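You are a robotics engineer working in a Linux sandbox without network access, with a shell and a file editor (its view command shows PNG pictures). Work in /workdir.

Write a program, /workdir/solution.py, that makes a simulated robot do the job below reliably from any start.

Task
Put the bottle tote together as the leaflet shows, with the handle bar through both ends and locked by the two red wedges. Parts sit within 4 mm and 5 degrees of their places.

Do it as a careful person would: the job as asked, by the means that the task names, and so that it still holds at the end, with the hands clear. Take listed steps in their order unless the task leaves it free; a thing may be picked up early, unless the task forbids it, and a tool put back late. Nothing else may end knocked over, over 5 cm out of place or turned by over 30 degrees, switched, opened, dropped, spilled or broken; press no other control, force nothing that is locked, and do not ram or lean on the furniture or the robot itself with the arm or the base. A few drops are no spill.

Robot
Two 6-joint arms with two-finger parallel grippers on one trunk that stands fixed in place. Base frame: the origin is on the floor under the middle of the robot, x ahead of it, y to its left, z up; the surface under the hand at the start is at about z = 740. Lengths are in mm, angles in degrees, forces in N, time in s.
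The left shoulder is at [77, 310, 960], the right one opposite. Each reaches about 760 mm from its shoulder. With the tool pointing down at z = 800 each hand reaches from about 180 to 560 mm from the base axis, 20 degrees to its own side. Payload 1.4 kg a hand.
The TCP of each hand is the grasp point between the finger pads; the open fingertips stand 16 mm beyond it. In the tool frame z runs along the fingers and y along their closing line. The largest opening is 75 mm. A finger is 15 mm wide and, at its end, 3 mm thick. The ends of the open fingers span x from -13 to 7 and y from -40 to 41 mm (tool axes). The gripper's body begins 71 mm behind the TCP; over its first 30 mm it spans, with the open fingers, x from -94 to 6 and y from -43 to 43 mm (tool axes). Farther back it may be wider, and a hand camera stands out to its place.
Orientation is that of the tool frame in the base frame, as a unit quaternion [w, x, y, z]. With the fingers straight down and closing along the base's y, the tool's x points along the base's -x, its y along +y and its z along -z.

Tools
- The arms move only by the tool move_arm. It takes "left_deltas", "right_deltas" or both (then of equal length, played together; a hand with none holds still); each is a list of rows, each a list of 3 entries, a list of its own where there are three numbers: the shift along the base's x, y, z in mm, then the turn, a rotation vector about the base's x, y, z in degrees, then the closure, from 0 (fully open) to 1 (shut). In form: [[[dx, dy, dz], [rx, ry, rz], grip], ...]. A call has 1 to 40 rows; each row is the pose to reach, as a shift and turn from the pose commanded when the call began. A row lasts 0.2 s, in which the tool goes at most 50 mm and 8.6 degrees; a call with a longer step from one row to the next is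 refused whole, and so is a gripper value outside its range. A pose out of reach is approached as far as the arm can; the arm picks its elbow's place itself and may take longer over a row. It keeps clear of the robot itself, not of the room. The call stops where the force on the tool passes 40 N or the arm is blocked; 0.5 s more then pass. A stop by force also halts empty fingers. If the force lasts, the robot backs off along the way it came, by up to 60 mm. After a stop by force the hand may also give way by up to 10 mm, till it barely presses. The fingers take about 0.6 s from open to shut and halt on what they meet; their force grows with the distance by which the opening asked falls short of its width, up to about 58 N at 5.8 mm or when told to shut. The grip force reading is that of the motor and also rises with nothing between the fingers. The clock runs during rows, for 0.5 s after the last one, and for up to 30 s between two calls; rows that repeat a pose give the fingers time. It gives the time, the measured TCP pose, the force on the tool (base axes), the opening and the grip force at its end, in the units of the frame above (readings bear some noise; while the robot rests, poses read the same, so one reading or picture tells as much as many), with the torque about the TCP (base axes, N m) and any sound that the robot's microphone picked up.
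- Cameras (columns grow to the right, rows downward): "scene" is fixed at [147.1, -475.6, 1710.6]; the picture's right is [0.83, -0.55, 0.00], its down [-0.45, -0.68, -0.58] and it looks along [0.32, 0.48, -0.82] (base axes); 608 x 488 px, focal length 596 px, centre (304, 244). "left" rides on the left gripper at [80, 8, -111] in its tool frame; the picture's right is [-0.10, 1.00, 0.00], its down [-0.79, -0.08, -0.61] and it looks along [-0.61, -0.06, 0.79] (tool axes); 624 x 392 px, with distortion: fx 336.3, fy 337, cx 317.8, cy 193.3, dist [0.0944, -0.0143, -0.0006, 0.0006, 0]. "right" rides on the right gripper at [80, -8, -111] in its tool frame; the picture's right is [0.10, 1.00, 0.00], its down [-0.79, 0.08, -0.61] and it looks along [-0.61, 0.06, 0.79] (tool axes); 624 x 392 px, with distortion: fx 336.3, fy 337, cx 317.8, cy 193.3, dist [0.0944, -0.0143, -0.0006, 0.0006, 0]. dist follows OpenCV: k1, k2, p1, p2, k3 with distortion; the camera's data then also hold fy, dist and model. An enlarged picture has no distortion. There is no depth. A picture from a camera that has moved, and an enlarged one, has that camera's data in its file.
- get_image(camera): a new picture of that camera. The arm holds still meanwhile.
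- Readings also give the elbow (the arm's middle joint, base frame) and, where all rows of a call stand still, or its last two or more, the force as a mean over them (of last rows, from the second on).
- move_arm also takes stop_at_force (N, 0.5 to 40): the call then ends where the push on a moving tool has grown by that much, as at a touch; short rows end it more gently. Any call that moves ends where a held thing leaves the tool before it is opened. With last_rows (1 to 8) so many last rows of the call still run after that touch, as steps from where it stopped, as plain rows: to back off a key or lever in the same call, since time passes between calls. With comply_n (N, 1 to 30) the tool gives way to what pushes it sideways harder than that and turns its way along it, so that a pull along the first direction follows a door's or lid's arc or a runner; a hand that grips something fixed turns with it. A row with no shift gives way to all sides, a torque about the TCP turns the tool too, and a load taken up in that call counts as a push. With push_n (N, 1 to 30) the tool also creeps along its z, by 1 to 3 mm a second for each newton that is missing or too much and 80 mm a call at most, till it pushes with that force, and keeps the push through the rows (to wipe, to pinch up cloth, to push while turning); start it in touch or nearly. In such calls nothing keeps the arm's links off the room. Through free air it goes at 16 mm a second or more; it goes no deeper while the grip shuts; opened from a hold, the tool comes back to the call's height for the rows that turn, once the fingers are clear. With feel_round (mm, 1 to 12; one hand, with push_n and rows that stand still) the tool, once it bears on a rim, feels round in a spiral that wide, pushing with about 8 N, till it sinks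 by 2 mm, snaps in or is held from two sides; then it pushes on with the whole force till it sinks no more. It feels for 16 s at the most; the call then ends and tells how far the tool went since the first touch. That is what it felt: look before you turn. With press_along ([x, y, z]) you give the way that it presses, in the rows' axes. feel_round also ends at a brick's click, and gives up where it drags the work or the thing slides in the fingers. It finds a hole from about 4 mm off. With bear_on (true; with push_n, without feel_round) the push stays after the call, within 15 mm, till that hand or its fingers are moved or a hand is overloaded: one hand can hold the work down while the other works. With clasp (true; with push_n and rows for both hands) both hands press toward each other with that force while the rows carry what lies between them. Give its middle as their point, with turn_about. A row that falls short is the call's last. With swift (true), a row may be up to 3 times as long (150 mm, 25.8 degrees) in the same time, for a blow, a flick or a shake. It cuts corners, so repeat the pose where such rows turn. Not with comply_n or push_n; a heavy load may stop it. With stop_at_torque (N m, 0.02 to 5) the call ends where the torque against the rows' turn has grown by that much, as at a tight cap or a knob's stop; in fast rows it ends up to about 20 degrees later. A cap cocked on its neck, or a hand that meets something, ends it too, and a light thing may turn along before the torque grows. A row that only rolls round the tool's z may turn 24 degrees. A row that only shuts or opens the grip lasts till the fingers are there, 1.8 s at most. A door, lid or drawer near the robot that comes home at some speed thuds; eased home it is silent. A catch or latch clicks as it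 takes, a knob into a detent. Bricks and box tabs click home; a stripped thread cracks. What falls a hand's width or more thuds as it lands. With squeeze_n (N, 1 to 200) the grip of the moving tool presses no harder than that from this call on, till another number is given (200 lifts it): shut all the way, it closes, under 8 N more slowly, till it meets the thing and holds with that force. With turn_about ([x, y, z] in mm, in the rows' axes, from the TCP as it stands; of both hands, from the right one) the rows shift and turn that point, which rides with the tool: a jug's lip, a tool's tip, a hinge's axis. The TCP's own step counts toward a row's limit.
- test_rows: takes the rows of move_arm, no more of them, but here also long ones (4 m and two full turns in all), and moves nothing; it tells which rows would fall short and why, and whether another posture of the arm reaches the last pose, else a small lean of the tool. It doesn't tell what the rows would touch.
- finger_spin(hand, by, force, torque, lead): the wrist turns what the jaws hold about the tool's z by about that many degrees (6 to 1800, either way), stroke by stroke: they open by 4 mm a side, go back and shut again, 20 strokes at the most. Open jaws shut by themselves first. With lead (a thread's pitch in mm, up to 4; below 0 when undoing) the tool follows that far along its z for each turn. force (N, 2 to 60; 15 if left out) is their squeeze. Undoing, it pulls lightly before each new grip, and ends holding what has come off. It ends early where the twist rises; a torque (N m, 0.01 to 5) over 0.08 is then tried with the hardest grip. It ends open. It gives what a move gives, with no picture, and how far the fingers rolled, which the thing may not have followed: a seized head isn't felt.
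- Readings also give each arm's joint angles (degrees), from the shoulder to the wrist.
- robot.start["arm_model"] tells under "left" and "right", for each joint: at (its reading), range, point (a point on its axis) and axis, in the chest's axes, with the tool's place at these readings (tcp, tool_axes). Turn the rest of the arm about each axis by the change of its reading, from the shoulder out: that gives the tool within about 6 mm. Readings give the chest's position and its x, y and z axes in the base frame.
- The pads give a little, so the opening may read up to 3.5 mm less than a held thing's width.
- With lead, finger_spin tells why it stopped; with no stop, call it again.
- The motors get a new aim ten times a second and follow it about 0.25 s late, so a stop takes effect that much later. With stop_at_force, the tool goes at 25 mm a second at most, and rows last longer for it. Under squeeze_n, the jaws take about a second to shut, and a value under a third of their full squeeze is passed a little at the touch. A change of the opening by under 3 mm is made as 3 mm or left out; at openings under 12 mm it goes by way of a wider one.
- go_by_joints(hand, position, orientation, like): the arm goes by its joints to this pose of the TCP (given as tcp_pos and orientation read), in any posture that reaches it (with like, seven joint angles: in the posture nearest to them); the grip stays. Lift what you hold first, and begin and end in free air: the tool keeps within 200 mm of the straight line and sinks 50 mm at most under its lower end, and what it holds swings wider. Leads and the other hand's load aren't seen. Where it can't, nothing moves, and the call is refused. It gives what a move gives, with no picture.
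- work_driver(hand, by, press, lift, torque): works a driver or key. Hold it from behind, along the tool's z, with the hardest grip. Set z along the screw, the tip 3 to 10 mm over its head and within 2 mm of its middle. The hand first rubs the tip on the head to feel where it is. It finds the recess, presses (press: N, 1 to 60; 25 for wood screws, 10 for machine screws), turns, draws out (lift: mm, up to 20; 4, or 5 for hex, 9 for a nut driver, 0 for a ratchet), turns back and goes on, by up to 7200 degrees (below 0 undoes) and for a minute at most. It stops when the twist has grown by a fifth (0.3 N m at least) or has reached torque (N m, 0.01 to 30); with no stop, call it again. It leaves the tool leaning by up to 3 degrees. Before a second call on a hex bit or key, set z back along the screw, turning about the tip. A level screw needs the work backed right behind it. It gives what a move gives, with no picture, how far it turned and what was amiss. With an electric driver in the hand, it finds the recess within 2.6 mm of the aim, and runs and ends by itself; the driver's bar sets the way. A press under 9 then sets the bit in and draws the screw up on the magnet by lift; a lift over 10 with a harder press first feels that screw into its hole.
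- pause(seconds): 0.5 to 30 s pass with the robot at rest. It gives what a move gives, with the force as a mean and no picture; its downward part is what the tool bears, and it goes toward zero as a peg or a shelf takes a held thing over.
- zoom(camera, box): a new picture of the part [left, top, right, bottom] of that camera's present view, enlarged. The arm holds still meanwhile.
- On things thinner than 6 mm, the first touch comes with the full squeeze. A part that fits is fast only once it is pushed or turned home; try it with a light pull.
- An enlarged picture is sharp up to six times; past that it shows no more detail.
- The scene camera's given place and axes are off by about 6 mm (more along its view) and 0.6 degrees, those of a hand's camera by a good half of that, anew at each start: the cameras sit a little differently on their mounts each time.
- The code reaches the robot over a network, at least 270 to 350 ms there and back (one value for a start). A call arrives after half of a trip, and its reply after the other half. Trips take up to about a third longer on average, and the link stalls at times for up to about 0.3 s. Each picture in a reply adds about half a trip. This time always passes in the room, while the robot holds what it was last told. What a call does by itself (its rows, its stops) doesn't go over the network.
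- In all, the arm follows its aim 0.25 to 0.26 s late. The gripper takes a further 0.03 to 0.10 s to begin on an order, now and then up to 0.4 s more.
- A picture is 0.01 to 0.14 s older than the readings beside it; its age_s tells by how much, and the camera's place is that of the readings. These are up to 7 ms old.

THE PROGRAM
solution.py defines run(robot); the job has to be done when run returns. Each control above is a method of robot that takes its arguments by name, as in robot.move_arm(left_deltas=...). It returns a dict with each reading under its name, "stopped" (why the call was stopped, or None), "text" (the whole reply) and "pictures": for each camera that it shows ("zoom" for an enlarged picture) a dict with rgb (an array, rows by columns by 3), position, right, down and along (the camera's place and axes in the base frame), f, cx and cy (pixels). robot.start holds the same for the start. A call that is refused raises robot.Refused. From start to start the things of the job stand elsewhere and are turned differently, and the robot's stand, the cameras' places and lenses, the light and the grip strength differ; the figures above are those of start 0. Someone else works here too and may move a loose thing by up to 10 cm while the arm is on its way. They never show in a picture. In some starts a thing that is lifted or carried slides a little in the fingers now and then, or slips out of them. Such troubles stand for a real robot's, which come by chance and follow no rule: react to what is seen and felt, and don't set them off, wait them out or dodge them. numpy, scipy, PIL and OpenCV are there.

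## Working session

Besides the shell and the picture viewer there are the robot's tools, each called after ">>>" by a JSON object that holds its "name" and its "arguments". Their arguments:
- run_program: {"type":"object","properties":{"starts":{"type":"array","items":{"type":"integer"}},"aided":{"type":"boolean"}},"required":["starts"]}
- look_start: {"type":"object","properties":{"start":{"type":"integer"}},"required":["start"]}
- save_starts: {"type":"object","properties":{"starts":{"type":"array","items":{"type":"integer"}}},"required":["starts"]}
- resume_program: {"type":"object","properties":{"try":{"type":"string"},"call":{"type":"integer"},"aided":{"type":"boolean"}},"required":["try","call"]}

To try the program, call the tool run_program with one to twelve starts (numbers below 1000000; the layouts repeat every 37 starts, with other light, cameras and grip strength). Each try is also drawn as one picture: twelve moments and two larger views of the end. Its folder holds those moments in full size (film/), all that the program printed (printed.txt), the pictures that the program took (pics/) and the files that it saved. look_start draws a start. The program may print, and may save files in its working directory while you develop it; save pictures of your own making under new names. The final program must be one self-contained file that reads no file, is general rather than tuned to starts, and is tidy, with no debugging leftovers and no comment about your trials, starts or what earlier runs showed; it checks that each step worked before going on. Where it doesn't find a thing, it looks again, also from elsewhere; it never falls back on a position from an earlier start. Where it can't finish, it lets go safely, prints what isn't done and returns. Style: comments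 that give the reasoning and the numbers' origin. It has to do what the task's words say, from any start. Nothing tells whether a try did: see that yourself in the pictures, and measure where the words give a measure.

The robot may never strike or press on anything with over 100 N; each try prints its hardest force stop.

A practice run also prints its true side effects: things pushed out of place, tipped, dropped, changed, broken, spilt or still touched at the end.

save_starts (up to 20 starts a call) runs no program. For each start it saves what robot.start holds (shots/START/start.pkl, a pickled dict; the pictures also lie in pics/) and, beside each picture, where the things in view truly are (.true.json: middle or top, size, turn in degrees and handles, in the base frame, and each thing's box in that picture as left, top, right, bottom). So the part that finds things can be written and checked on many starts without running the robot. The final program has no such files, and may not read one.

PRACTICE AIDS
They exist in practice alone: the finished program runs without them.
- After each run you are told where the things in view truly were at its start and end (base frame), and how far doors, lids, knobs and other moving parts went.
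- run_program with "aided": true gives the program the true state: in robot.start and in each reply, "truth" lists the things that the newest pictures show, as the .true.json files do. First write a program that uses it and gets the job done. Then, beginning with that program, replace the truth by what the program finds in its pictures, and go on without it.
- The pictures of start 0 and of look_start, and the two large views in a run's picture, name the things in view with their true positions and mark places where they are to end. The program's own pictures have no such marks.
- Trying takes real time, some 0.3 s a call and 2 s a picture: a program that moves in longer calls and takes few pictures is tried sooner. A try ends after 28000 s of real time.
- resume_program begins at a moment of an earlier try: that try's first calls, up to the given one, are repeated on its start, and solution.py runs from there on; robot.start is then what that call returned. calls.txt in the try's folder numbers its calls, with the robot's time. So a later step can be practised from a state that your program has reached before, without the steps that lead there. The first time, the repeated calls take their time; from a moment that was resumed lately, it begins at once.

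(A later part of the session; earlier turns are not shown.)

```bash
cd /workdir && cat src/30_kin.py src/40_arm.py src/45_jobs.py
```

```text
# ---------------------------------------------------------------------------
# The arm: a turning base, three parallel pitch joints, a wrist yaw and a roll.
# Link lengths and ranges are those of robot.start["arm_model"]; the angles are
# counted so that one set of formulas serves both arms.
# ---------------------------------------------------------------------------

UPPER_ARM, FOREARM, WRIST_LINK = np.array([0, 0, 264.0]), np.array([245.0, 0, 60]), np.array([74.0, 0, 0])
TOOL_ON_WRIST = pose((166.3, 0, -44), (0, 90, 0))
# The elbow's limit is set 14 degrees short of the straight arm, which leaves 4 mm of reach for corrections.
LIMITS = np.array([(-148, 148), (-88, 118), (-62, 85), (-88, 88), (-88, 88), (-118, 118)], float)
JOINT_AXES = np.array([Z, Y, Y, Y, Z, X])
LINKS = np.array([(0, 0, 0), (20, 0, 0), UPPER_ARM, FOREARM, WRIST_LINK, (0, 0, 0)])


def chain(base, angles):
    """Poses of the six joints and of the tool."""
    turns = Rotation.from_rotvec(JOINT_AXES * np.reshape(angles, (6, 1)), degrees=True).as_matrix()
    poses = [pose(base)]
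    for link, turn in zip(LINKS, turns):
        poses.append(poses[-1] @ pose(link, turn))
    return poses[1:] + [poses[-1] @ TOOL_ON_WRIST]


def angles_for(base, T):
    """Elbow-up joint angles for tool poses (any leading shape); NaN where the arm is too short."""
    wrist = T @ inv(TOOL_ON_WRIST)
    x, y, z = np.moveaxis(wrist[..., :3, 3] - base, -1, 0)
    swing = np.arctan2(y, x)
    c, s = np.cos(swing)[..., None], np.sin(swing)[..., None]
    out, side = c * wrist[..., 0, :3] + s * wrist[..., 1, :3], c * wrist[..., 1, :3] - s * wrist[..., 0, :3]
    pitch = np.arctan2(-wrist[..., 2, 0], out[..., 0])
    pitch = np.where(pitch < -np.pi / 2, pitch + 2 * np.pi, pitch)
    r, h = np.hypot(x, y) - LINKS[1, 0] - WRIST_LINK[0] * np.cos(pitch), z + WRIST_LINK[0] * np.sin(pitch)
    a, b = UPPER_ARM[2], np.linalg.norm(FOREARM)
    with np.errstate(invalid="ignore"):
        bend = np.arccos((r * r + h * h - a * a - b * b) / (2 * a * b))
    shoulder = np.arctan2(r, h) - np.arctan2(b * np.sin(bend), a + b * np.cos(bend))
    elbow = bend - np.arctan2(FOREARM[0], FOREARM[2])
    return np.degrees(np.stack([swing, shoulder, elbow, pitch - shoulder - elbow,
                                np.arcsin(np.clip(side[..., 0], -1, 1)), np.arctan2(-side[..., 2], side[..., 1])], -1))


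def leeway(angles):
    """Degrees to the nearest joint limit; very negative out of reach."""
    return np.nan_to_num(np.minimum(angles - LIMITS[:, 0], LIMITS[:, 1] - angles), nan=-99).min(-1)


def finger(side):
    """A finger with its inner face at y = 0, from its sections (z, back edge, thickness)."""
    sections = [box((back, 6.5), (0, side * thick), (z,))
                for z, back, thick in ((16, -4.5, 3), (-12, -28, 6.5), (-46, -63, 19), (-53, -94, 22), (-62, -94, 22))]
    return Solid([np.vstack(pair) for pair in zip(sections, sections[1:])], "robot", outlined=False)


# The robot's shape, measured in enlarged pictures: the fingers closely, the rest a little too large.
FINGERS = [finger(1), finger(-1)]
PALM = Solid([box((-95, 8), (-43, 43), (-86, -62)), box((-95, -15), (-29, 29), (-112, -86)),
              box((-73, -15), (-29, 29), (-192, -112)), box((-15, 72), (-12, 12), (-128, -114)),
              box((70, 105), (-22, 22), (-137, -101))], "robot", outlined=False)
LIMBS = [Solid([piece], "robot", outlined=False) for piece in (
    box((-35, 35), (-42, 42), (130, 300)),
    np.vstack([box((-38, 38), (-45, 45), (-35, 92)), box((210, 278), (-40, 40), (28, 92))]),
    np.vstack([box((-32, 32), (-40, 40), (-32, 32)), box((42, 106), (-32, 32), (-32, 82))]))]
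TRUNK = Solid([box((-90, 155), (-445, 445), (600, 900)), box((-95, -20), (-35, 35), (900, 1380)),
               box((-95, 90), (-70, 70), (1380, 1700))]
              + both(box((15, 115), (255, 345), (900, 1000)), flip=(1, -1, 1)), "robot", outlined=False)
SHOULDERS = {"left": np.array([60, 300, 960.0]), "right": np.array([60, -300, 960.0])}
WIDE_OPEN = 75.0


def hand_at(T, opening):
    return [(solid, shifted(T, side * T[:3, 1] * opening / 2)) for solid, side in zip(FINGERS, (1, -1))] + [(PALM, T)]


class Trouble(Exception):
    """A step didn't go as planned; the caller takes stock and tries again."""


class Arm(Frame):
    """One arm.  As a frame it is the true pose of the tool in the world.

    The readings are up to 6 degrees off.  Most of that is explained by constant errors, which a Kalman
    filter learns from the pictures of the hand's camera; the rest holds only near the last picture."""

    OFFSETS, SHOULDER, MOUNT, REST = slice(0, 6), slice(6, 9), slice(9, 15), slice(15, 21)
    SPREAD = np.r_[0.8, 0.6, 1, 3, 1.5, 3, 12, 6, 6, [3.5] * 3, [0.4] * 3, [1.0] * 3, [0.25] * 3]
    LEVERS = np.array([8, 8, 6, 4, 3.5, 3])  # about how many mm the hand and its load move per degree of a joint

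    def __init__(self, robot, side, stand):
        super().__init__(pivot=(0, 0, -100))
        self.robot, self.side, self.stand = robot, side, stand
        self.errors, self.cover = np.zeros(21), np.diag(self.SPREAD ** 2)
        self.load, self.reading, self.lag = None, None, np.zeros(6)
        self._read(robot.start)
        self.aim, self.asked = self.reading, self.opening
        picture = robot.start["pictures"][side]
        self.mount = inv(self.reading) @ placement(picture)
        self.camera = Camera(side, self.mount, self, picture)
        self.bodies = [Body(side, solid, parent=self) for solid in FINGERS + [PALM] + LIMBS]
        self.refresh()
        self.sighted = False  # whether its camera has been placed by a picture since the last long move

    def _read(self, reply):
        w, x, y, z = reply[self.side + "_orientation"]
        self.reading = pose(reply[self.side + "_tcp_pos"], Rotation.from_quat([x, y, z, w]).as_matrix())
        self.opening = reply[self.side + "_opening"]
        # The joint readings are given to a tenth of a degree only; the pose gives the angles more finely.
        self.angles = angles_for(SHOULDERS[self.side], self.reading)
        if np.isnan(self.angles).any():
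            swing, shoulder, _, elbow, pitch, yaw, roll = reply[self.side + "_joint angles"]
            self.angles = np.array([-swing, shoulder, elbow - 90, pitch, yaw - 90, -roll])

    def refresh(self):
        self.T = self.links(self.angles)[-1]
        self.camera.local = moved(self.mount, self.errors[self.MOUNT])
        for body, (_, T) in zip(self.bodies, self.shape(self.angles, self.opening)):
            body.T = T

    def links(self, angles, errors=None):
        """True poses of the joints and the tool for angles as read."""
        errors = self.errors if errors is None else errors
        poses = [self.stand @ T for T in chain(SHOULDERS[self.side] + errors[self.SHOULDER], angles + errors[self.OFFSETS])]
        return poses[:-1] + [poses[-1] @ pose(*errors[self.REST].reshape(2, 3))]

    def angles_for(self, T):
        """The angles that would be read with the tool truly at T."""
        T = inv(self.stand) @ T @ inv(pose(*self.errors[self.REST].reshape(2, 3)))
        return angles_for(SHOULDERS[self.side] + self.errors[self.SHOULDER], T) - self.errors[self.OFFSETS]

    def shape(self, angles, opening):
        poses = self.links(angles)
        return hand_at(poses[-1], opening) + list(zip(LIMBS, poses[1:4]))

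    def _view_slopes(self):
        """How the camera moves, as a step of this frame, per unit of each error."""
        nudged = [self.links(self.angles, errors)[-1] @ moved(self.mount, errors[self.MOUNT])
                  for errors in self.errors + 0.01 * np.eye(21)]
        return np.array([step_between(self.camera.T, T, self.centre) for T in nudged]).T / 0.01

    def doubt(self):
        slopes = self._view_slopes()
        return slopes @ self.cover @ slopes.T

    def learn(self, cover):
        """Take in that a fit has put the camera where it is now, with this covariance."""
        seen, load = self.camera.T, self.load and self.load.T
        self.refresh()
        slopes = self._view_slopes()
        prior = slopes @ self.cover @ slopes.T
        gain = self.cover @ slopes.T @ np.linalg.inv(prior)
        self.cover = self.cover - gain @ (prior - cover) @ gain.T
        for _ in range(3):
            self.errors = self.errors + gain @ step_between(self.camera.T, seen, self.centre)
            self.refresh()
        if self.load:
            self.load.T = load
        self._forget(6)
        self.sighted = True

    def _forget(self, travel):
        """What the model misses is alike over about 200 mm of travel."""
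        keep = np.ones(21)
        keep[self.REST] = np.exp(-travel / 200)
        self.cover = self.cover * np.outer(keep, keep) + np.diag((1 - keep ** 2) * self.SPREAD ** 2)
        return keep

    def move(self, angles=(), opening=None, rest=0, **options):
        """Run through the joint angles, one to a row, with the lag allowed for; then stay for rest rows."""
        self.asked = self.asked if opening is None else opening
        if np.isnan(angles).any():
            raise Trouble(f"the {self.side} arm can't reach there")
        aims = [self.aim]
        for row in angles:
            aim = moved(chain(SHOULDERS[self.side], row)[-1], self.lag)
            step = step_between(aims[-1], aim)
            # A row may go 50 mm and 8.6 degrees.
            aims += between(aims[-1], aim, 1 + int(max(np.linalg.norm(step[:3]) / 45, np.linalg.norm(step[3:]) / 8)))
        aims = aims[1:] + [aims[-1]] * rest
        for batch in np.array_split(aims, 1 + (len(aims) - 1) // 40):
            steps = [step_between(self.aim, aim).round(3).tolist() for aim in batch]
            rows = [[step[:3], step[3:], float(np.clip(1 - self.asked / WIDE_OPEN, 0, 1))] for step in steps]
            reply = self.robot.move_arm(**{self.side + "_deltas": rows}, **options)
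            before, self.aim = self.angles, batch[-1]
            self._read(reply)
            travel = np.linalg.norm((self.angles - before) * self.LEVERS)
            self.errors = self.errors * self._forget(travel)
            self.sighted &= travel < 1
            self.refresh()
            if reply["stopped"] or "out of reach" in reply["text"]:
                # The command now stands about where the arm does.
                self.aim, self.lag = self.reading, np.zeros(6)
            if self.load and self.opening < THINNEST:
                self.let_go()
                raise Trouble("the part slipped out of the fingers")
            if reply["stopped"] or "out of reach" in reply["text"]:
                raise Trouble(f"the {self.side} arm was stopped: {reply['stopped'] or 'out of reach'}")

    def slide(self, poses, pace=6, **options):
        """Take the tool on straight lines through true poses, at pace mm a row."""
        path = [self.T]
        for T in poses:
            step = step_between(path[-1], T)
            path += between(path[-1], T, 1 + int(np.linalg.norm(step * (1, 1, 1, 2, 2, 2)) / pace))
        self.move(self.angles_for(np.array(path[1:])), **options)

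    def allow_for_lag(self, share=0.6, but_along=np.zeros(3)):
        """Friction leaves the arm 1 to 3 mm short of its aim, by much the same in the next small move."""
        change = step_between(self.reading, self.aim) - self.lag
        along = but_along @ self.stand[:3, :3]
        change[:3] -= along * (along @ change[:3])
        self.lag = np.clip(self.lag + share * change, -self.MOST_LAG, self.MOST_LAG)

    MOST_LAG = np.array([4, 4, 8, 1.2, 1.2, 1.2])

    @contextmanager
    def imagined_at(self, angles):
        real, self.angles = self.angles, angles
        self.refresh()
        yield
        self.angles = real
        self.refresh()

    def hold(self, part):
        self.load = part
        part.ride_on(self)

    def let_go(self):
        if self.load.parent is self:
            self.load.ride_on(None)
        self.load = None


# ---------------------------------------------------------------------------
# The leaflet: where each part goes and by which way it gets there.
# ---------------------------------------------------------------------------

class Way:
    """A part's last stretch to its seat, by the distance that is left.

    gates: distances at which a joint begins.  swerve: (distance, step) pairs that take the part aside on the
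    way.  stop: the distance at which it is let go."""

    def __init__(self, seat, start, gates, heading=-Z, swerve=((0, np.zeros(6)),), pivot=(0, 0, 0), stop=0, cost=0):
        self.seat, self.start, self.gates, self.heading = seat, start, gates, heading
        self.swerve, self.pivot, self.stop, self.cost = swerve, apply(seat, pivot), stop, cost

    def at(self, left):
        knots, steps = zip(*self.swerve)
        step = np.array([np.interp(left, knots, column) for column in np.transpose(steps)])
        return shifted(moved(self.seat, step, self.pivot), -self.heading * left)

    def stations(self, start, end, spacing):
        """Distances from start to end, both included, that miss no bend of the way."""
        even = np.linspace(start, end, 2 + int(abs(start - end) / spacing))
        knots = [knot for knot, _ in self.swerve if min(start, end) < knot < max(start, end)]
        return sorted([*even, *knots], reverse=bool(start > end))


class Job:
    """One part of the leaflet.  joints: (the mate's solid, a point of the joint, the axes in which it binds)."""

    def __init__(self, name, solid, seat, ways, joints):
        self.name, self.solid, self.joints = name, solid, joints
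        # Every part is the same when turned half round about its upright.
        self.seats = [seat, seat @ pose(turn=180 * Z)]
        self.ways = [way for seat in self.seats for way in ways(seat)]
        self.part = None


def end_job(side):
    # The tenon is 8 mm deep.
    return Job("end", END, pose((0, 94 * side, 10)), lambda seat: [Way(seat, 32, [8])],
               [(FLOOR, (x, 94 * side, 18), (X, Y)) for x in (-55, 55)])


def long_divider_job():
    # Between the ends it has 1 mm to spare, so it comes down askew and is squared just above its groove.
    return Job("long divider", LONG, pose((0, 0, 10), ALONG_Y),
               lambda seat: [Way(seat, 60, [8], swerve=[(14, np.zeros(6)), (20, np.r_[0, 0, 0, yaw * Z])])
                             for yaw in (-32, 32)],
               [joint for y in (-88, 88) for joint in ((FLOOR, (0, y, 18), (X,)), (END, (0, y, 50), (Y,)))])


def short_divider_job():
    # Its notch meets the long divider's top edge first, and the long divider's notch 34 mm further down.
    return Job("short divider", SHORT, pose((0, 0, 18)), lambda seat: [Way(seat, 88, [68, 34])],
               [(LONG, (0, 0, 75), (X, Y))])


def rail_job(side):
    # Its notches meet the ends 40 mm above the seat, the ends' notches 20 mm above it.  Where the arm is too
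    # short to hold it upright it may lean as much as the 1.5 mm of play allow at the depth where it is let go.
    def ways(seat):
        return [Way(seat, 60, [40, 20], swerve=[(0, np.r_[0, 0, 0, -lean * Y])], pivot=(0, 0, 30), stop=stop, cost=cost)
                for lean, stop, cost in ((0, 0, 0), (2.5, 0, 1), (5, 9, 3), (8, 12, 6))]

    return Job("rail", RAIL, pose((68 * side, 0, 58), ALONG_Y), ways,
               [(END, (68 * side, y, 92), (X, Y)) for y in (-94, 94)])


def bar_job():
    # Its nose meets the first window 228 mm before the seat and the second 40 mm before it.  It is carried
    # 0.7 mm above the sills: higher up it would lift the ends.
    return Job("handle bar", BAR, pose((0, 0, 160), ALONG_Y),
               lambda seat: [Way(seat, 250, [226, 38], side * Y, [(0, np.r_[0.7 * Z, 0, 0, 0])]) for side in (1, -1)],
               [(END, (0, y, 171), (X, Y)) for y in (-94, 94)])


def wedge_job(side):
    # It keeps 4 mm off the end till its tongue is below the end's top.
    return Job("wedge", WEDGE, pose((0, 106.75 * side, 152)),
               lambda seat: [Way(seat, 62, [30], swerve=[(36, np.zeros(6)), (42, np.r_[4 * side * Y, 0, 0, 0])])],
               [(BAR, (0, 106.75 * side, 182), (X, Y))])


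def leaflet():
    """The steps in the leaflet's order; of a pair, the one that is harder to get at comes first."""
    return [end_job(-1), end_job(1), long_divider_job(), short_divider_job(), rail_job(1), rail_job(-1),
            bar_job(), wedge_job(-1), wedge_job(1)]
```

```bash
cd /workdir && cat src/50_plan.py
```

```text
# ---------------------------------------------------------------------------
# Planning.  Costs are rough marks for risk: a few for a cramped, stretched or
# lopsided grasp, five for passing the part to the other hand.
# ---------------------------------------------------------------------------

BACK = 55           # mm along the fingers that take them clear of any grasp
HANDOVER_COST = 5


def backed(T, by=BACK):
    return T @ pose(-by * Z)


class Grasps:
    """Tool poses in a part's frame at which the pads lie flat on it, with their widths and costs."""

    # Points in the tool's x-z plane: the pad, the finger behind it, and what has to stay off the part.
    PAD = [(x, z) for z, back in ((14, -3), (10, -5), (5, -8), (0, -11), (-5, -15)) for x in (back, 5)]
    SHANK = [(-25, -14), (-10, -14), (6, -14)]
    HAND = [(7, -25), (-15, -25), (-38, -25), (-55, -38), (-75, -48), (-98, -50), (40, -106), (68, -93), (108, -93)]

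    def __init__(self, poses, widths, costs):
        self.poses, self.widths, self.costs = poses, widths, costs

    @classmethod
    def of(cls, solid):
        return cls(*(np.concatenate(column) for column in zip(*(cls._across(solid, axis) for axis in range(3)))))

    @classmethod
    def _across(cls, solid, axis):
        u, v = (axis + 1) % 3, (axis + 2) % 3
        U, V, N = np.eye(3)[[u, v, axis]]
        low, size = solid.corners.min(0), solid.size
        # Maps of where the two fingers would meet the part, by rays from so far away that they are parallel.
        cells = np.mgrid[-0.5:size[u] + 1, -0.5:size[v] + 1]
        flat = (cells[0] + low[u])[..., None] * U + (cells[1] + low[v])[..., None] * V
        faces = []
        for side in (1, -1):
            origin = solid.centre + side * 1e7 * N
            faces.append((1 - solid.hit(origin, flat.reshape(-1, 3) - origin)[0]).reshape(cells[0].shape) * side * origin[axis])
        counts = [2 * int(size[k] / np.clip(size[k] / 14, 2, 8) / 2) + 1 for k in (u, v)]
        sites = box(np.linspace(1.5, size[u] - 1.5, counts[0]), np.linspace(1.5, size[v] - 1.5, counts[1]), (0,))[:, :2]
        found = []
        for angle in np.radians(np.arange(0, 360, 10)):
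            for flip in (1, -1):
                z = np.cos(angle) * U + np.sin(angle) * V
                R = np.c_[np.cross(flip * N, z), flip * N, z]
                tcp = sites - 9 * z[[u, v]]
                points = tcp[:, None] + np.array(cls.PAD + cls.SHANK + cls.HAND) @ R[[u, v]][:, [0, 2]].T
                cell = np.clip(np.floor(points).astype(int) + 1, 0, np.subtract(cells[0].shape, 1))
                heights = np.array([face[cell[..., 0], cell[..., 1]] for face in faces])
                pads, rest = len(cls.PAD), len(cls.PAD + cls.SHANK)
                outer = heights[..., :rest].max(2)
                touch = (heights[..., :pads] > outer[..., None] - 0.5).all(0).mean(1)
                good = (touch >= 0.4) & (outer.sum(0) < 70) & np.isinf(heights[0, :, rest:]).all(1)
                poses = np.tile(pose(turn=R), (good.sum(), 1, 1))
                poses[:, (u, v), 3] = tcp[good] + low[[u, v]]
                poses[:, axis, 3] = (outer[0, good] - outer[1, good]) / 2
                found.append((poses, outer.sum(0)[good], 5 * (1 - touch[good]) ** 2))
        return [np.concatenate(column) for column in zip(*found)]

    def near(self, index, mm, degrees):
        other = self.poses[index]
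        return ((np.linalg.norm(self.poses[:, :3, 3] - other[:3, 3], axis=1) < mm)
                & ((self.poses[:, :3, :3] * other[:3, :3]).sum((1, 2)) > 1 + 2 * np.cos(np.radians(degrees))))


def posture_cost(arm, T, least=3):
    """Marks for coming close to a joint's limit; endless with less than so many degrees to spare."""
    spare = leeway(arm.angles_for(T))
    return np.where(spare >= least, 7 / np.maximum(spare, 3), np.inf)


def lopsidedness(solid, T, grasps):
    """Marks for how far the part's weight hangs to the side of the pads."""
    lever = (solid.filling.mean(0) - grasps[..., :3, 3]) @ np.swapaxes(T[..., :3, :3], -1, -2)
    return np.linalg.norm(lever[..., :2], axis=-1) / 45 + np.linalg.norm(lever, axis=-1) / 150


class Action:
    """Taking a part up or, run backwards, putting it in.  The hand is open at path[0] and shut along the rest."""

    def __init__(self, part, path, obstacles, rooms, cost, way=None):
        self.part, self.path, self.rooms, self.cost, self.way = part, path, rooms, cost, way
        self.with_part, self.without_part = obstacles

    def guess(self, arm, grasps, least):
        """Costs as far as they can be told without testing for collisions."""
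        cost = self.cost + lopsidedness(self.part.solid, self.path[0], grasps.poses)
        posture = np.zeros(len(cost))
        for T, by in ((self.path[0], 0), (self.path[-1], 0), (self.path[0], BACK)):
            still = np.isfinite(posture)
            posture[still] = np.maximum(posture[still], posture_cost(arm, backed(T @ grasps.poses[still], by), least))
        return cost + posture

    def test(self, arm, grasp, width, least):
        """The cost of being cramped, and the opening that is the least so."""
        def gap(obstacles, poses, opening, gap):
            for T in poses:
                angles = arm.angles_for(T)
                gap = obstacles.gap(arm.shape(angles, opening), gap) if leeway(angles) > 0 else -9
                if gap < least:
                    break
            return gap

        poses = [backed(self.path[0] @ grasp, by) for by in (0, BACK / 3, 2 * BACK / 3, BACK)]
        openings = [min(width + room, WIDE_OPEN) for room in self.rooms]
        room, opening = max((gap(self.with_part, poses, opening, 10), opening) for opening in openings)
        if room >= least:
            room = gap(self.without_part, [T @ grasp for T in self.path[1:]], width, room)
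        return (8 / max(room, 1) if room >= least else np.inf), opening


class Options:
    """The grasps with which an arm can do one of some actions.  The slow tests are made only when asked for."""

    def __init__(self, arm, grasps, actions, strict=True):
        self.arm, self.grasps, self.actions, self.strict = arm, grasps, actions, strict
        self.guesses = np.array([action.guess(arm, grasps, 3 if strict else 0.5) for action in actions])
        self.guess, self.known = self.guesses.min(0), {}

    def best(self, index):
        """Cost, action and opening for a grasp."""
        if index not in self.known:
            best = (np.inf, None, None)
            for k in np.argsort(self.guesses[:, index]):
                if self.guesses[k, index] + 0.8 < best[0]:
                    extra, opening = self.actions[k].test(self.arm, self.grasps.poses[index], self.grasps.widths[index],
                                                          1 if self.strict else -1)
                    if self.guesses[k, index] + extra < best[0]:
                        best = (self.guesses[k, index] + extra, self.actions[k], opening)
            self.known[index] = best
        return self.known[index]

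    def grip(self, index):
        cost, action, opening = self.best(index)
        return Grip(self.arm, self.grasps.poses[index], self.grasps.widths[index],
                    cost + self.grasps.costs[index], action, opening)

    def shortlist(self, count=12):
        """Cheap grips that differ from one another."""
        guess, grips = self.guess + self.grasps.costs, []
        for _ in range(400):
            index = guess.argmin()
            if np.isinf(guess[index]) or len(grips) == count:
                break
            works = np.isfinite(self.best(index)[0])
            guess[self.grasps.near(index, *((28, 35) if works else (7, 12)))] = np.inf
            grips += [self.grip(index)] * bool(works)
        return grips


class Grip:
    """An arm with a grasp, and what it does with it, if anything besides passing the part on."""

    def __init__(self, arm, grasp, width, cost=0, action=None, opening=None):
        self.arm, self.grasp, self.width, self.cost, self.action = arm, grasp, width, cost, action
        self.opening = min(width + 20, WIDE_OPEN) if opening is None else opening


def one_hand_plan(taking, putting, limit):
    """The cheapest grasp that serves for both, as its cost and its first grip."""
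    guess, best = taking.guess + putting.guess + taking.grasps.costs, (limit, None)
    for _ in range(900):
        index = guess.argmin()
        if guess[index] + 1.6 >= best[0]:  # 1.6: what the two tests add at the least
            break
        cost = putting.best(index)[0]
        if np.isfinite(cost):
            cost += taking.grip(index).cost
        guess[taking.grasps.near(index, 1 if np.isfinite(cost) else 4, 5)] = np.inf
        if cost < best[0]:
            best = (cost, taking.grip(index))
    return best


MEETING_TURNS = Rotation.random(500, random_state=1).as_matrix()


def meeting(solid, giver, taker, obstacles):
    """The cost and the part's pose for passing it on in front of the robot."""
    def sweep(grip):
        return [hand_at(backed(grip.grasp, by), grip.opening) for by in (0, BACK / 2, BACK)]

    held, taken = sweep(giver), sweep(taker)
    if min(Obstacles(held[0]).gap(sum(taken, []), 20), Obstacles(taken[0]).gap(sum(held, []), 20)) < 15:
        return np.inf, None
    # Clear of the trunk's platform, and no higher than the hands can point down.
    places = box((290, 350, 410), (-120, -40, 40, 120), (900, 970, 1040))
    poses = np.tile(np.eye(4), (len(places), len(MEETING_TURNS), 1, 1))
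    poses[..., :3, :3], poses[..., :3, 3] = MEETING_TURNS, places[:, None]
    poses = giver.arm.stand @ poses.reshape(-1, 4, 4) @ pose(-solid.centre)
    cost = np.zeros(len(poses))
    for grip, by in ((giver, 0), (taker, 0), (giver, BACK), (taker, BACK)):
        cost += (posture_cost(grip.arm, backed(poses @ grip.grasp, by), 6) + lopsidedness(solid, poses, grip.grasp) / 2) / 2
        poses, cost = poses[np.isfinite(cost)], cost[np.isfinite(cost)]
    for index in np.argsort(cost)[:40]:
        T = poses[index]
        shapes = [sum((grip.arm.shape(grip.arm.angles_for(backed(T @ grip.grasp, by)), grip.opening) for by in (0, BACK)), [])
                  for grip in (giver, taker)]
        if obstacles.gap(shapes[0] + shapes[1] + [(solid, T)], 30) >= 30 and Obstacles(shapes[0]).gap(shapes[1], 20) >= 15:
            return cost[index], T
    return np.inf, None


def relay_plan(solid, firsts, lasts, spares, obstacles, limit):
    """The cheapest chain of grips with one or two handovers: its cost, first two grips and their meeting."""
    chains = [(a, b) for a in firsts for b in lasts if a.arm is not b.arm]
    chains += [(a, b, c) for a in firsts for c in lasts for b in spares if a.arm is c.arm is not b.arm]
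    meetings, best = {}, (limit, None)
    for least, _, grips in sorted((sum(grip.cost for grip in grips) + HANDOVER_COST * (len(grips) - 1), k, grips)
                                  for k, grips in enumerate(chains)):
        if least + 1 >= best[0] or len(meetings) > 400:
            break
        for pair in zip(grips, grips[1:]):
            if pair not in meetings:
                meetings[pair] = meeting(solid, *pair, obstacles)
            least += meetings[pair][0]
            if least >= best[0]:
                break
        else:
            best = (least, (*grips[:2], meetings[grips[:2]][1]))
    return best


class Route:
    """A way through the air for an arm and its load: a roadmap in joint space whose edges are tested on demand."""

    MARGIN = 18  # mm; less only near the ends, where the hand may be in a tight spot

    def __init__(self, arm, goal, opening, obstacles, margin=MARGIN):
        self.arm, self.opening, self.obstacles, self.margin = arm, opening, obstacles, margin
        self.ends = np.array([arm.angles, goal])
        self.end_gaps = np.array([self.gap(angles) for angles in self.ends])

    def gap(self, angles):
        shape = self.arm.shape(angles, self.opening)
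        gap = 60
        if self.arm.load:
            load = (self.arm.load.solid, shape[2][1] @ self.arm.load.local)
            upper_arm, T = shape[3]
            gap = min(gap, upper_arm.distance(apply(inv(T) @ load[1], load[0].skin)).min())
            shape.append(load)
        return self.obstacles.gap(shape, gap)

    def length(self, a, b):
        return np.linalg.norm((a - b) * Arm.LEVERS, axis=-1)

    def spare(self, angles):
        return self.gap(angles) - min(self.margin, (self.end_gaps - 1.5 + 0.12 * self.length(self.ends, angles)).min())

    def clear(self, a, b):
        length, done = self.length(a, b), 0
        if length > 60 and self.spare((a + b) / 2) < 0:
            return False
        while done < length:
            spare = self.spare(a + (b - a) * done / length)
            if spare < 0:
                return False
            done += 0.8 * spare + 7
        return True

    def corners(self):
        if self.clear(*self.ends):
            return self.ends
        for count in (40, 120):
            tools = np.array([self.arm.links(angles)[-1] for angles in self.ends])[RANDOM.integers(2, size=count)]
            # Ways out of the two ends, mostly upwards or backwards, and places anywhere between them.
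            out = unit(RANDOM.random((count, 1)) * Z - RANDOM.random((count, 1)) ** 2 * tools[:, :3, 2]
                       + RANDOM.normal(size=(count, 3)) * RANDOM.random((count, 1)) ** 2)
            tools[:, :3, 3] += out * RANDOM.uniform(20, 220, (count, 1))
            nodes = np.nan_to_num(self.arm.angles_for(tools), nan=-62)
            middles = (self.ends[0] + RANDOM.random((count, 1)) * (self.ends[1] - self.ends[0])
                       + RANDOM.normal(size=(count, 6)) * (12, 14, 12, 20, 15, 20) - (0, 14, 0, 0, 0, 0))
            nodes = np.clip(np.vstack([nodes, middles]), LIMITS[:, 0] + 2, LIMITS[:, 1] - 2)
            nodes = np.vstack([self.ends] + [node for node in nodes if self.spare(node) > 0])
            lengths = self.length(nodes[:, None], nodes) + 25  # 25: what a corner is worth
            lengths[0, 1] = lengths[1, 0] = np.inf
            tested = set()
            for _ in range(12 * count):
                total, previous = dijkstra(lengths, indices=0, return_predecessors=True)
                if np.isinf(total[1]):
                    break
                path = [1]
                while path[-1]:
                    path.append(previous[path[-1]])
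                for edge in map(frozenset, zip(path, path[1:])):
                    i, j = edge
                    if edge not in tested and not self.clear(nodes[i], nodes[j]):
                        lengths[i, j] = lengths[j, i] = np.inf
                        break
                    tested.add(edge)
                else:
                    return nodes[path[::-1]]
        raise Trouble(f"no free way for the {self.arm.side} arm")

    def rows(self):
        """Slow near obstacles and corners, since the soft joints stray from a fast path."""
        rows, corners = [], self.corners()
        for a, b in zip(corners, corners[1:]):
            length, done = self.length(a, b), 0
            while done < length:
                room = self.gap(a + (b - a) * done / length)
                done = min(length, done + np.clip(min(0.9 * room, 12 + 0.6 * min(done, length - done)), 7, 42))
                rows.append(a + (b - a) * done / length)
        return rows


def _sight_turns():
    """Tool orientations, by direction of sight and spin about it, that show a thing above the fingertips."""
    directions = Rotation.from_euler("ZY", [(round_, 90 + down) for round_ in range(0, 360, 20)
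                                            for down in (12, 25, 40, 55, 72)], degrees=True).as_matrix()
    # The fingertips begin 30 degrees off the tool's z, and the picture 8 degrees off it.
    spins = Rotation.from_euler("ZY", [(spin, 22) for spin in range(0, 360, 30)], degrees=True).as_matrix()
    return directions[:, None] @ spins, directions[:, :, 2]


SIGHT_TURNS, SIGHT_LINES = _sight_turns()


def vantages(arm, focus, distances, steepest=0):
    """Joint angles from which the hand's camera looks at the focus, one for each direction and distance."""
    found = []
    for distance in distances:
        poses = np.tile(np.eye(4), (*SIGHT_TURNS.shape[:2], 1, 1))
        poses[..., :3, :3] = SIGHT_TURNS
        poses[..., :3, 3] = focus - distance * SIGHT_LINES[:, None] - SIGHT_TURNS @ arm.mount[:3, 3]
        angles = arm.angles_for(poses[-SIGHT_LINES[:, 2] >= steepest])
        spare = np.minimum(leeway(angles), 12) + RANDOM.random(angles.shape[:2])
        found += [row[k] for row, k, best in zip(angles, spare.argmax(1), spare.max(1)) if best > 5]
    return [found[k] for k in RANDOM.permutation(len(found))]
```

```bash
cd /workdir && cat src/60_eyes.py src/70_work.py
```

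```text
# ---------------------------------------------------------------------------
# What the robot knows of its bench, and how it keeps that true.
# ---------------------------------------------------------------------------

BOARD_HEIGHT = 755                                    # the table's 740 mm and the board's 15
PARKED = np.array([62, 0, 0, 80, 0, 0.0])             # of the left arm: swung out beside the table
IN_FINGERS = doubt((2.5, 1, 2.5), (1, 2.5, 1))        # in tool axes: the pads fix a part in three ways only
IN_JOINT = doubt((0.5, 0.5, 0.3), (0.7, 0.5, 0.4))    # a seated part may shift and rock within its play
LYING = doubt((3, 3, 1), (2, 2, 2))


def ball(centre, radius):
    return centre + radius * np.vstack([np.eye(3), -np.eye(3)])


class Bench:
    def __init__(self, robot):
        self.robot = robot
        self.floor = Body("floor", FLOOR)
        self.fixtures = [self.floor] + [Body("fixture", solid) for solid in (BOARD, HOLDERS, TABLE, PROPS)]
        self.parts = [Body(name, solid, T) for name, (solid, T) in STORED.items()]
        self.lost = []  # parts that are not where they were believed to be
        self.trunk = Body("trunk", TRUNK)
        self.arms = [Arm(robot, side, self.trunk.T) for side in SHOULDERS]
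        self.robot_bodies = [self.trunk] + self.arms[0].bodies + self.arms[1].bodies
        picture = robot.start["pictures"]["scene"]
        self.scene = Camera("scene", placement(picture), self.trunk, picture)

    @property
    def bodies(self):
        return self.fixtures + [part for part in self.parts if part not in self.lost]

    def other(self, arm):
        return self.arms[arm is self.arms[0]]

    def obstacles(self, without=None, arm=None):
        """All that stands on the bench; for an arm that is to move, also the other arm and its load."""
        bodies = [self.trunk] + [body for body in self.bodies if body is not without and body.parent is None]
        if arm:
            other = self.other(arm)
            bodies += other.bodies + [other.load] * (other.load not in (None, without))
        return Obstacles([(body.solid, body.T) for body in bodies])

    # -- moving about ---------------------------------------------------------

    def travel(self, arm, angles, opening=None, margin=Route.MARGIN):
        if leeway(angles) <= 0:
            raise Trouble(f"the {arm.side} arm can't reach there")
        widest = arm.opening if arm.load or opening is None else max(opening, arm.opening)
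        arm.lag = np.zeros(6)
        arm.move(Route(arm, angles, widest, self.obstacles(arm=arm), margin).rows() or [angles], opening, rest=2)

    def parked(self, arm):
        return PARKED * (1 if arm.side == "left" else -1, 1, 1, 1, 1, 1)

    def park(self, arm):
        if not arm.load and np.abs(arm.angles - self.parked(arm)).max() > 5:
            self.travel(arm, self.parked(arm), margin=35)

    # -- looking --------------------------------------------------------------

    def picture(self, camera, around=None):
        """A list of one new view, enlarged to the given points; none if they can't be seen."""
        if around is None:
            picture = self.robot.get_image(camera=camera.name)["pictures"][camera.name]
        else:
            window = camera.window(around)
            if window is None:
                return []
            picture = self.robot.zoom(camera=camera.name, box=window)["pictures"]["zoom"]
        return [View(camera, picture, self.robot_bodies)]

    def look(self, arms, around=None, sought=None, seated=()):
        """Take pictures and bring the hands, the sought bodies ({body: covariance}) and seated parts up to date."""
        sought = sought or {}
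        bodies = self.bodies
        steady = [body for body in bodies if body not in sought and body.parent is None]
        free = {**{arm: arm.doubt() for arm in arms}, **{part: IN_JOINT for part in seated}, **sought}
        expected = {frame: frame.local for frame in free}
        views, placed, sure = [], {}, []
        for arm in arms:
            own = self.picture(arm.camera, around) if around is not None else []
            if not own or not arm.sighted and own[0].f > 1.3 * arm.camera.whole.f:
                own = self.picture(arm.camera) + own
            fit = Fit(own[:1], bodies, {arm: free[arm]}, steady)
            count, share = fit.support()
            if count >= 20 and share >= 0.3:
                sure.append(arm)
                placed[arm] = 4 * fit.cover
            else:
                arm.local, placed[arm] = expected[arm], free[arm]
            views += own
        if around is not None:
            eye = self.scene.T[:3, 3]
            if (cast(eye, around - eye, self.robot_bodies)[0] > 1).mean() > 0.4:
                views += self.picture(self.scene, around)
                free[self.scene] = doubt(0.3, 0.02)
        if sought:
            Fit(views, bodies, {**placed, **sought}, steady + list(sought), expected=expected)
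        fit = Fit(views, bodies, free, steady + list(sought), search=False, expected=expected)
        fit.learn_tints()
        for arm in arms:
            if arm in sure or any(self.shown(body, fit) for body in sought):
                arm.learn(fit.doubt_of(arm))
            else:
                arm.refresh()
        return fit

    def shown(self, part, fit):
        """Whether the fit's pictures bear out that the part is where it is believed to be."""
        count, share = fit.support([part])
        return count >= 6 and share >= 0.4 and colour_share(part, fit.views, fit.bodies)[1] >= 0.5

    def find_board(self):
        """Place the robot and the scene camera relative to the board."""
        given = self.scene.local
        for attempt in range(3):
            self.trunk.T, self.scene.local = np.eye(4), given
            view, = self.picture(self.scene)
            for stand in likely_stands(view, self.bodies, BOARD_HEIGHT):
                self.scene.local, self.trunk.pivot = given, inv(stand)[:3, 3]
                self.stand_at(stand)
                fit = Fit([view], self.bodies, {self.trunk: doubt((12, 12, 2), (0.01, 0.01, 2)), self.scene: doubt(7, 0.6)})
                count, share = fit.support()
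                if count >= 60 and share >= 0.4:
                    self.stand_at(self.trunk.T)
                    fit.learn_tints()
                    return
            # The arms may hide the board: raise them and swing them out, further each time.
            for arm in self.arms:
                out = self.parked(arm) * (1 + attempt / 3, 1, 1, 1, 1, 1) - 15 * np.eye(6)[1]
                raised = np.r_[arm.angles[0], out[1:]]
                arm.move(np.vstack([np.linspace(arm.angles, raised, 12)[1:], np.linspace(raised, out, 20)]))
        raise Trouble("the board with the tote's parts isn't to be seen")

    def stand_at(self, T):
        self.trunk.T = T
        for arm in self.arms:
            arm.stand = T
            arm.refresh()

    def overview(self, arm, focus):
        """A picture from well above the focus, from where the arm's errors are least known; a list of one or none."""
        obstacles, choices = self.obstacles(arm=arm), []
        for angles in vantages(arm, focus, (300, 380), steepest=0.6)[:40]:
            with arm.imagined_at(angles):
                news = np.linalg.slogdet(arm.doubt())[1]
                high = arm.T[2, 3] > 130  # above whatever may lie about
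            if high and obstacles.gap(arm.shape(angles, WIDE_OPEN), 50) >= 50:
                choices.append((np.linalg.norm((angles - arm.angles) * Arm.LEVERS) / 400 - news, len(choices), angles))
        if not choices:
            return []
        self.travel(arm, min(choices)[2], WIDE_OPEN, margin=45)
        fit = self.look([arm])
        return [fit.views[0].frozen()] if arm.sighted else []

    def survey(self):
        """Get to know both arms' errors from a few pictures each, and see where every part is."""
        self.find_board()
        views = []
        for arm, side in zip(self.arms, (1, -1)):
            for focus in ((0, 200), (30, 300), (0, 60), (0, 280), (40, 160)):
                views += self.overview(arm, np.array([focus[0], side * focus[1], 20]))
            self.park(arm)
        overhead = [view for y in (-280, 0, 280) for view in self.picture(self.scene, ball(np.array([30, y, 30]), 170))]
        Fit(overhead, self.bodies, {self.scene: doubt(3, 0.2)}).learn_tints()
        views += [view.frozen() for view in overhead]
        Fit(views, self.bodies, {self.floor: doubt((1, 1, 0.1), (0.05, 0.05, 0.4))}, [self.floor])
        for part in self.parts:
            if not self.shown(part, Fit(views, self.bodies, {part: LYING}, [part])):
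                self.lost.append(part)
        for part in list(self.lost):
            self.find(part, views)

    def spot(self, part, views):
        """Look for a lost part in the views."""
        bodies, best = self.bodies + [part], (0, part.T)
        for T in likely_poses(part.solid, views, self.bodies):
            part.T = T
            for spread in (doubt(6, 6), doubt(2, 2)):
                fit = Fit(views, bodies, {part: spread}, [part])
            count, share = fit.support()
            if count * share > best[0] and count >= 20 and self.shown(part, fit):
                best = (count * share, part.T)
        part.T = best[1]
        if best[0]:
            self.lost.remove(part)
        return best[0] > 0

    def find(self, part, views=()):
        """Find a lost part: in the given views, then around where it last was, then all over the table."""
        views, last = list(views), np.r_[part.centre[:2], 0]
        for focus in [None, last, last] + [np.array([x, y, 0]) for x in (0, -160, 130) for y in (0, -300, 300)]:
            if focus is not None:
                for arm in sorted(self.arms, key=lambda arm: np.linalg.norm(arm.links(arm.angles)[0][:3, 3] - focus)):
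                    if not arm.load:
                        self.park(self.other(arm))
                        views += self.overview(arm, focus)
                views += [view.frozen() for view in self.picture(self.scene, ball(focus, 220))]
            if views and self.spot(part, views[-14:]):
                return
        raise Trouble(f"the {part.name} is nowhere to be seen")

    def post_watcher(self, worker, angles, around, unsure):
        """Put the free hand where its camera tells the most about the unsure bodies ({body: covariance}).

        angles: those through which the worker will go; the middle one is where it matters."""
        watcher = self.other(worker)
        sweep = [placed for row in angles for placed in worker.shape(row, WIDE_OPEN / 2)]
        sweep += [(worker.load.solid, worker.links(row)[-1] @ worker.load.local) for row in angles]
        obstacles, sweep, focus = self.obstacles(), Obstacles(sweep), around.mean(0)
        frames = [watcher, *unsure]
        known = np.linalg.inv(block_diag(doubt(1.5, 0.3), *unsure.values()))
        weights = np.r_[np.zeros(6), np.tile(np.diag(doubt(1, 1.3)), len(unsure))]  # a degree is 1.3 mm at a joint
        view, choices = View(watcher.camera, watcher.camera.whole.picture, self.robot_bodies), []
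        with worker.imagined_at(angles[len(angles) // 2]):
            for row in vantages(watcher, focus, (230, 300, 400)):
                shape = watcher.shape(row, WIDE_OPEN)
                if len(choices) == 45 or sweep.gap(shape, 35) < 35 or obstacles.gap(shape, 30) < 30:
                    continue
                with watcher.imagined_at(row):
                    marks = Marks(view, self.bodies, self.bodies)
                    slopes = marks.slopes(frames) / marks.scale[:, None]
                # About every 25 mm of a clear edge is a measurement to 0.2 mm, or to half a pixel of the enlargement.
                worth = (np.linalg.norm(marks.span, axis=1) / marks.scale / 25 * np.where(marks.alike, 0.25, 1)
                         * (np.linalg.norm(marks.point - focus, axis=1) < 170) / (0.2 ** 2 + (marks.depth / 1500) ** 2))
                left = np.diag(np.linalg.inv(known + slopes.T * worth @ slopes)) @ weights
                choices.append((left, len(choices), row))
        for _, _, row in sorted(choices)[:3]:
            try:
                self.travel(watcher, row, WIDE_OPEN, margin=28)
                return [watcher]
            except Trouble:
                continue
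        return []


# ---------------------------------------------------------------------------
# The work.
# ---------------------------------------------------------------------------

def misplacement(part, T):
    """How far each of the part's corners is from where it would be at T."""
    return apply(part.T, part.solid.corners) - apply(T, part.solid.corners)


class Assembly(Bench):
    def __init__(self, robot):
        super().__init__(robot)
        self.jobs = leaflet()
        self.grasps = {}

    @property
    def seated(self):
        return [job.part for job in self.jobs if job.part]

    # -- planning -------------------------------------------------------------

    def ways_to_take(self, part):
        """Straight up and, where the arm is too short for that, with the part rolled over by the closing fingers."""
        without = self.obstacles(part)
        obstacles, corners = (self.obstacles(), without), part.solid.corners
        actions = []
        for roll in (0, 7, -7, 14, -14, 21, -21, 28, -28, 35, -35):
            T = moved(part.T, np.r_[0, 0, 0, roll * part.T[:3, 0]], part.centre)
            T = shifted(T, Z * (apply(part.T, corners)[:, 2].min() - apply(T, corners)[:, 2].min()))
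            if roll and (part.solid not in (RAIL, BAR) or without.gap([(part.solid, shifted(T, 2 * Z))], 1) < -1):
                continue
            lift = next((lift for lift in (25, 35, 50, 70, 100) if without.gap([(part.solid, shifted(T, lift * Z))], 12) >= 12), 130)
            path = [shifted(T, Z * lift * share) for share in (0, 0.5, 1)]
            actions.append(Action(part, path, obstacles, (22, 11), abs(roll) / 7))
        return actions

    def ways_to_put(self, job, part):
        without, actions = self.obstacles(part), []
        for way in job.ways:
            with_part = Obstacles(without.placed + [(job.solid, way.at(way.stop))])
            path = [way.at(left) for left in way.stations(way.stop, way.start, 25)]
            actions.append(Action(part, path, (with_part, without), (16, 9), way.cost, way))
        return actions

    def plan(self, job, parts, holder=None):
        """The next grip towards the job's end: (grip,) to take a part up or put it in, or two and their meeting."""
        if job.solid not in self.grasps:
            self.grasps[job.solid] = Grasps.of(job.solid)
        grasps, best = self.grasps[job.solid], (np.inf, None)
        for part in parts:
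            to_put = self.ways_to_put(job, part)
            putting = [Options(arm, grasps, to_put) for arm in self.arms]
            if holder:
                held = Grasps(inv(part.local)[None], [holder.opening + 1], [0])
                grip = Options(holder, held, to_put, strict=False).grip(0)
                best, taking = (grip.cost, (grip,)), []
                firsts = [Grip(holder, grip.grasp, grip.width)]
            else:
                to_take = self.ways_to_take(part)
                taking = [Options(arm, grasps, to_take) for arm in self.arms]
                for pair in zip(taking, putting):
                    cost, grip = one_hand_plan(*pair, best[0])
                    best = (cost, (grip,)) if grip else best
            if best[0] > HANDOVER_COST + (4 if holder else 8):  # else no relay could be cheaper
                if not holder:
                    firsts = [grip for options in taking for grip in options.shortlist()]
                lasts = [grip for options in putting for grip in options.shortlist()]
                plain = RANDOM.permutation(np.flatnonzero(grasps.costs < 0.3))[:16]
                spares = [Grip(arm, grasps.poses[k], grasps.widths[k], 1) for arm in self.arms for k in plain]
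                cost, relay = relay_plan(job.solid, firsts, lasts, spares, self.obstacles(part), best[0])
                best = (cost, relay if holder else relay[:1]) if relay else best
        if np.isinf(best[0]):
            raise Trouble(f"there is no grasp that gets the {job.name} to its place")
        return best[1]

    # -- taking ---------------------------------------------------------------

    def in_fingers(self, arm, scale=1):
        return doubt_about(arm.T, IN_FINGERS * scale ** 2, arm.load.centre)

    def close_in(self, grip, part, hand, arms, spread):
        """Grasp the part; hand is the tool's pose in its frame.  The open hand stands back from there."""
        arm, believed = grip.arm, part.T
        around = ball(apply(part.T, hand[:3, 3]), 110)
        if not self.shown(part, self.look(arms, around, {part: spread})):
            part.T = believed
            if not self.shown(part, self.look(arms, around, {part: 9 * spread})):
                if part.parent is None:
                    self.lost.append(part)
                raise Trouble(f"the {part.name} isn't where it was")
        if np.abs(misplacement(part, believed)).max() > 12:
            raise Trouble(f"the {part.name} has moved")
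        hand = part.T @ hand
        for by in (BACK - 12, 12, 0, 0):
            off = np.linalg.norm(step_between(arm.T, backed(hand, by))[:3])
            if off > 1.2:
                arm.slide([backed(hand, by)], pace=8, rest=1)
                arm.allow_for_lag()
        arm.move(opening=0, rest=3)
        if not max(grip.width - 4.5, THINNEST) < arm.opening < grip.width + 2.5:
            opening = arm.opening
            self.withdraw(arm, grip.opening)
            raise Trouble(f"the fingers shut to {opening:.0f} mm on a width of {grip.width:.0f} mm")
        part.T = arm.T @ inv(grip.grasp)
        arm.hold(part)

    def withdraw(self, arm, opening):
        """Take the strain off the arm, open the fingers and draw them back."""
        if arm.load:
            arm.let_go()
        arm.lag = np.zeros(6)
        arm.move([arm.angles], rest=1)
        arm.move(opening=opening, rest=2)
        clear = next((by for by in range(BACK, 0, -10) if leeway(arm.angles_for(backed(arm.T, by))) > 0), 0)
        arm.slide([backed(arm.T, clear)], pace=8, rest=1)

    def take_up(self, grip):
        arm, action, part = grip.arm, grip.action, grip.action.part
        self.park(self.other(arm))
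        hand = action.path[0] @ grip.grasp
        self.travel(arm, arm.angles_for(backed(hand)), grip.opening)
        self.close_in(grip, part, inv(part.T) @ hand, [arm], LYING)
        arm.slide([shifted(arm.T, action.path[-1][:3, 3] - action.path[0][:3, 3])])

    def hand_over(self, giver, taker, meeting):
        part = giver.arm.load
        self.park(taker.arm)
        self.travel(giver.arm, giver.arm.angles_for(meeting @ giver.grasp))
        self.travel(taker.arm, taker.arm.angles_for(backed(part.T @ taker.grasp)), taker.opening)
        self.close_in(taker, part, taker.grasp, self.arms, self.in_fingers(giver.arm))
        self.withdraw(giver.arm, giver.opening)
        self.park(giver.arm)

    # -- putting in -----------------------------------------------------------

    def mate(self, solid, point):
        return min((body for body in [self.floor] + self.seated if body.solid is solid),
                   key=lambda body: np.linalg.norm(body.centre - point))

    def drift(self, job):
        """The shift and yaw that take the job's seat to where its mates really are."""
        middle, rows, offsets = job.seats[0][:3, 3], [0.1 * np.eye(3)], [np.zeros(3)]
        for solid, point, axes in job.joints:
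            mate = self.mate(solid, point)
            seats = next((other.seats for other in self.jobs if other.part is mate), [np.eye(4)])
            seat = max(seats, key=lambda seat: seat[:3, 0] @ mate.T[:3, 0])
            offset = apply(mate.T @ inv(seat), point) - point
            rows.append([[*axis[:2], np.radians(np.cross(point - middle, axis)[2])] for axis in axes])
            offsets.append(np.dot(axes, offset))
        x, y, yaw = np.linalg.lstsq(np.vstack(rows), np.concatenate(offsets), rcond=None)[0]
        return moved(np.eye(4), np.array([x, y, 0, 0, 0, yaw]), middle)

    def put_in(self, job, grip):
        arm, way, part = grip.arm, grip.action.way, grip.arm.load
        self.park(self.other(arm))
        self.travel(arm, arm.angles_for(way.at(way.start) @ grip.grasp))
        insertion = Insertion(self, job, arm, way)
        try:
            insertion.run()
        except Trouble:
            if arm.load:
                insertion.advance(way.start)
            raise
        self.withdraw(arm, grip.opening)
        fit = self.look(insertion.arms, insertion.around(0), {part: doubt((1.5, 1.5, 1 + way.stop), 2)}, insertion.mates)
        if not self.shown(part, fit):
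            self.lost.append(part)
            raise Trouble(f"the {job.name} didn't stay in its place")
        if not self.sits(part, job):
            raise Trouble(f"the {job.name} isn't home")
        job.part = part

    def sits(self, part, job):
        """Within 3 mm at every corner, which leaves 1 mm of the 4 allowed for what the pictures may be off."""
        return min(np.linalg.norm(misplacement(part, seat), axis=1).max() for seat in job.seats) < 3

    def do(self, job):
        for _ in range(5):
            holder = next((arm for arm in self.arms if arm.load), None)
            for part in list(self.lost):
                self.find(part)
            if not holder:
                self.take_up(*self.plan(job, [p for p in self.parts if p.solid is job.solid and p not in self.seated]))
                continue
            plan = self.plan(job, [holder.load], holder)
            if len(plan) == 1:
                return self.put_in(job, *plan)
            self.hand_over(*plan)
        raise Trouble(f"the {job.name} goes from hand to hand")

    def assemble(self):
        self.survey()
        for job in self.jobs:
            for attempt in range(4):
                held = [arm.load for arm in self.arms if arm.load]
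                try:
                    self.do(job)
                    break
                except Trouble as trouble:
                    print(trouble)
            else:
                raise Trouble(f"the {job.name} couldn't be put in")


class Insertion:
    """Takes a held part along its way, looking after every step.

    Each small move ends about 0.5 mm off by chance, and the joints allow 0.75 mm.  So the part is lined up
    just before each gate and tried; where it doesn't pass, it is lifted and tried again.  It is never dragged,
    as the parts that it meets stand loose."""

    def __init__(self, assembly, job, arm, way):
        self.assembly, self.job, self.arm, self.way, self.part = assembly, job, arm, way, arm.load
        self.mates = list({assembly.mate(solid, point) for solid, point, _ in job.joints} - {assembly.floor})
        self.arms = [arm]

    def around(self, left):
        """Points that take in the joints and as much of the part as is near them."""
        joints = np.array([point for _, point, _ in self.job.joints], float)
        corners = apply(self.way.at(left), self.part.solid.corners)
        middle = joints.mean(0)
        return np.vstack([ball(point, 45) for point in joints] + [middle + np.clip(corners - middle, -110, 110)])

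    def goal(self, left):
        return self.assembly.drift(self.job) @ self.way.at(left)

    @property
    def left(self):
        """The distance that the part's most backward corner still has to go."""
        about = -misplacement(self.part, self.goal(0)).mean(0) @ self.way.heading
        return about - (misplacement(self.part, self.goal(about)) @ self.way.heading).min()

    @property
    def astray(self):
        """How far to the side of its way the part's leading end is."""
        heading, off = self.way.heading, misplacement(self.part, self.goal(self.left))
        ahead = apply(self.part.T, self.part.solid.corners) @ heading
        return np.abs((off - np.outer(off @ heading, heading))[ahead > ahead.max() - 22]).max()

    def measure(self, scale=0.4):
        assembly, believed = self.assembly, self.part.local
        for scale in (scale, 3):
            self.part.local = believed
            fit = assembly.look(self.arms, self.around(self.left), {self.part: assembly.in_fingers(self.arm, scale)}, self.mates)
            if assembly.shown(self.part, fit):
                return
        self.part.local = believed
        raise Trouble(f"the {self.job.name} can't be made out in the hand")

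    def advance(self, to, aside=np.zeros(3), free=True):
        """Go along the way till this distance is left; free: whether nothing should be touched."""
        stations = self.way.stations(self.left, to, 5 if abs(self.left - to) > 15 else 2.5)[1:]
        self.arm.slide([shifted(self.goal(left), aside) @ inv(self.part.local) for left in stations], rest=2)
        if free:
            self.arm.allow_for_lag()

    def run(self):
        way, arm, assembly = self.way, self.arm, self.assembly
        ahead = [arm.angles_for(backed(way.at(left) @ inv(self.part.local), by))
                 for left, by in ((way.start, 0), ((way.start + way.gates[0]) / 2, 0), (way.gates[-1] + 3, 0), (way.stop, 0), (way.stop, BACK))]
        unsure = {self.part: assembly.in_fingers(arm, 0.6), **{mate: IN_JOINT for mate in self.mates}}
        self.arms += assembly.post_watcher(arm, [row for row in ahead if leeway(row) > -5], self.around(way.gates[-1]), unsure)
        self.measure(1.5)
        misses = 0
        while self.left > way.stop + 1.2:
            left = self.left
            gate = next((gate for gate in way.gates if gate < left + 2), None)
            if gate is not None and left > gate + 10:
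                to = max(gate + 5, left - 50)
                self.advance(to)
            elif gate is not None:
                # After a few misses the pictures are suspect, and the aim is scattered more and more.
                aside = np.cross(way.heading, RANDOM.normal(size=3)) * 0.15 * max(misses - 2, 0)
                for _ in range(3):
                    if self.astray > 0.6 or self.left < gate + 1.5:
                        self.advance(gate + 3.5, aside)
                to = gate - 6
                self.advance(to, aside, free=False)
            else:
                to = max(way.stop - 3 - misses, left - 50)
                self.advance(to, free=False)
            self.measure()
            if self.left > max(to + 4, way.stop + 1.2):
                misses += 1
                if misses > 12:
                    raise Trouble(f"the {self.job.name} doesn't go in")
                self.advance(self.left + 4)
                self.measure()


def run(robot):
    assembly = Assembly(robot)
    try:
        assembly.assemble()
    except Trouble as trouble:
        print(trouble)
    for arm in assembly.arms:
        assembly.park(arm)
```

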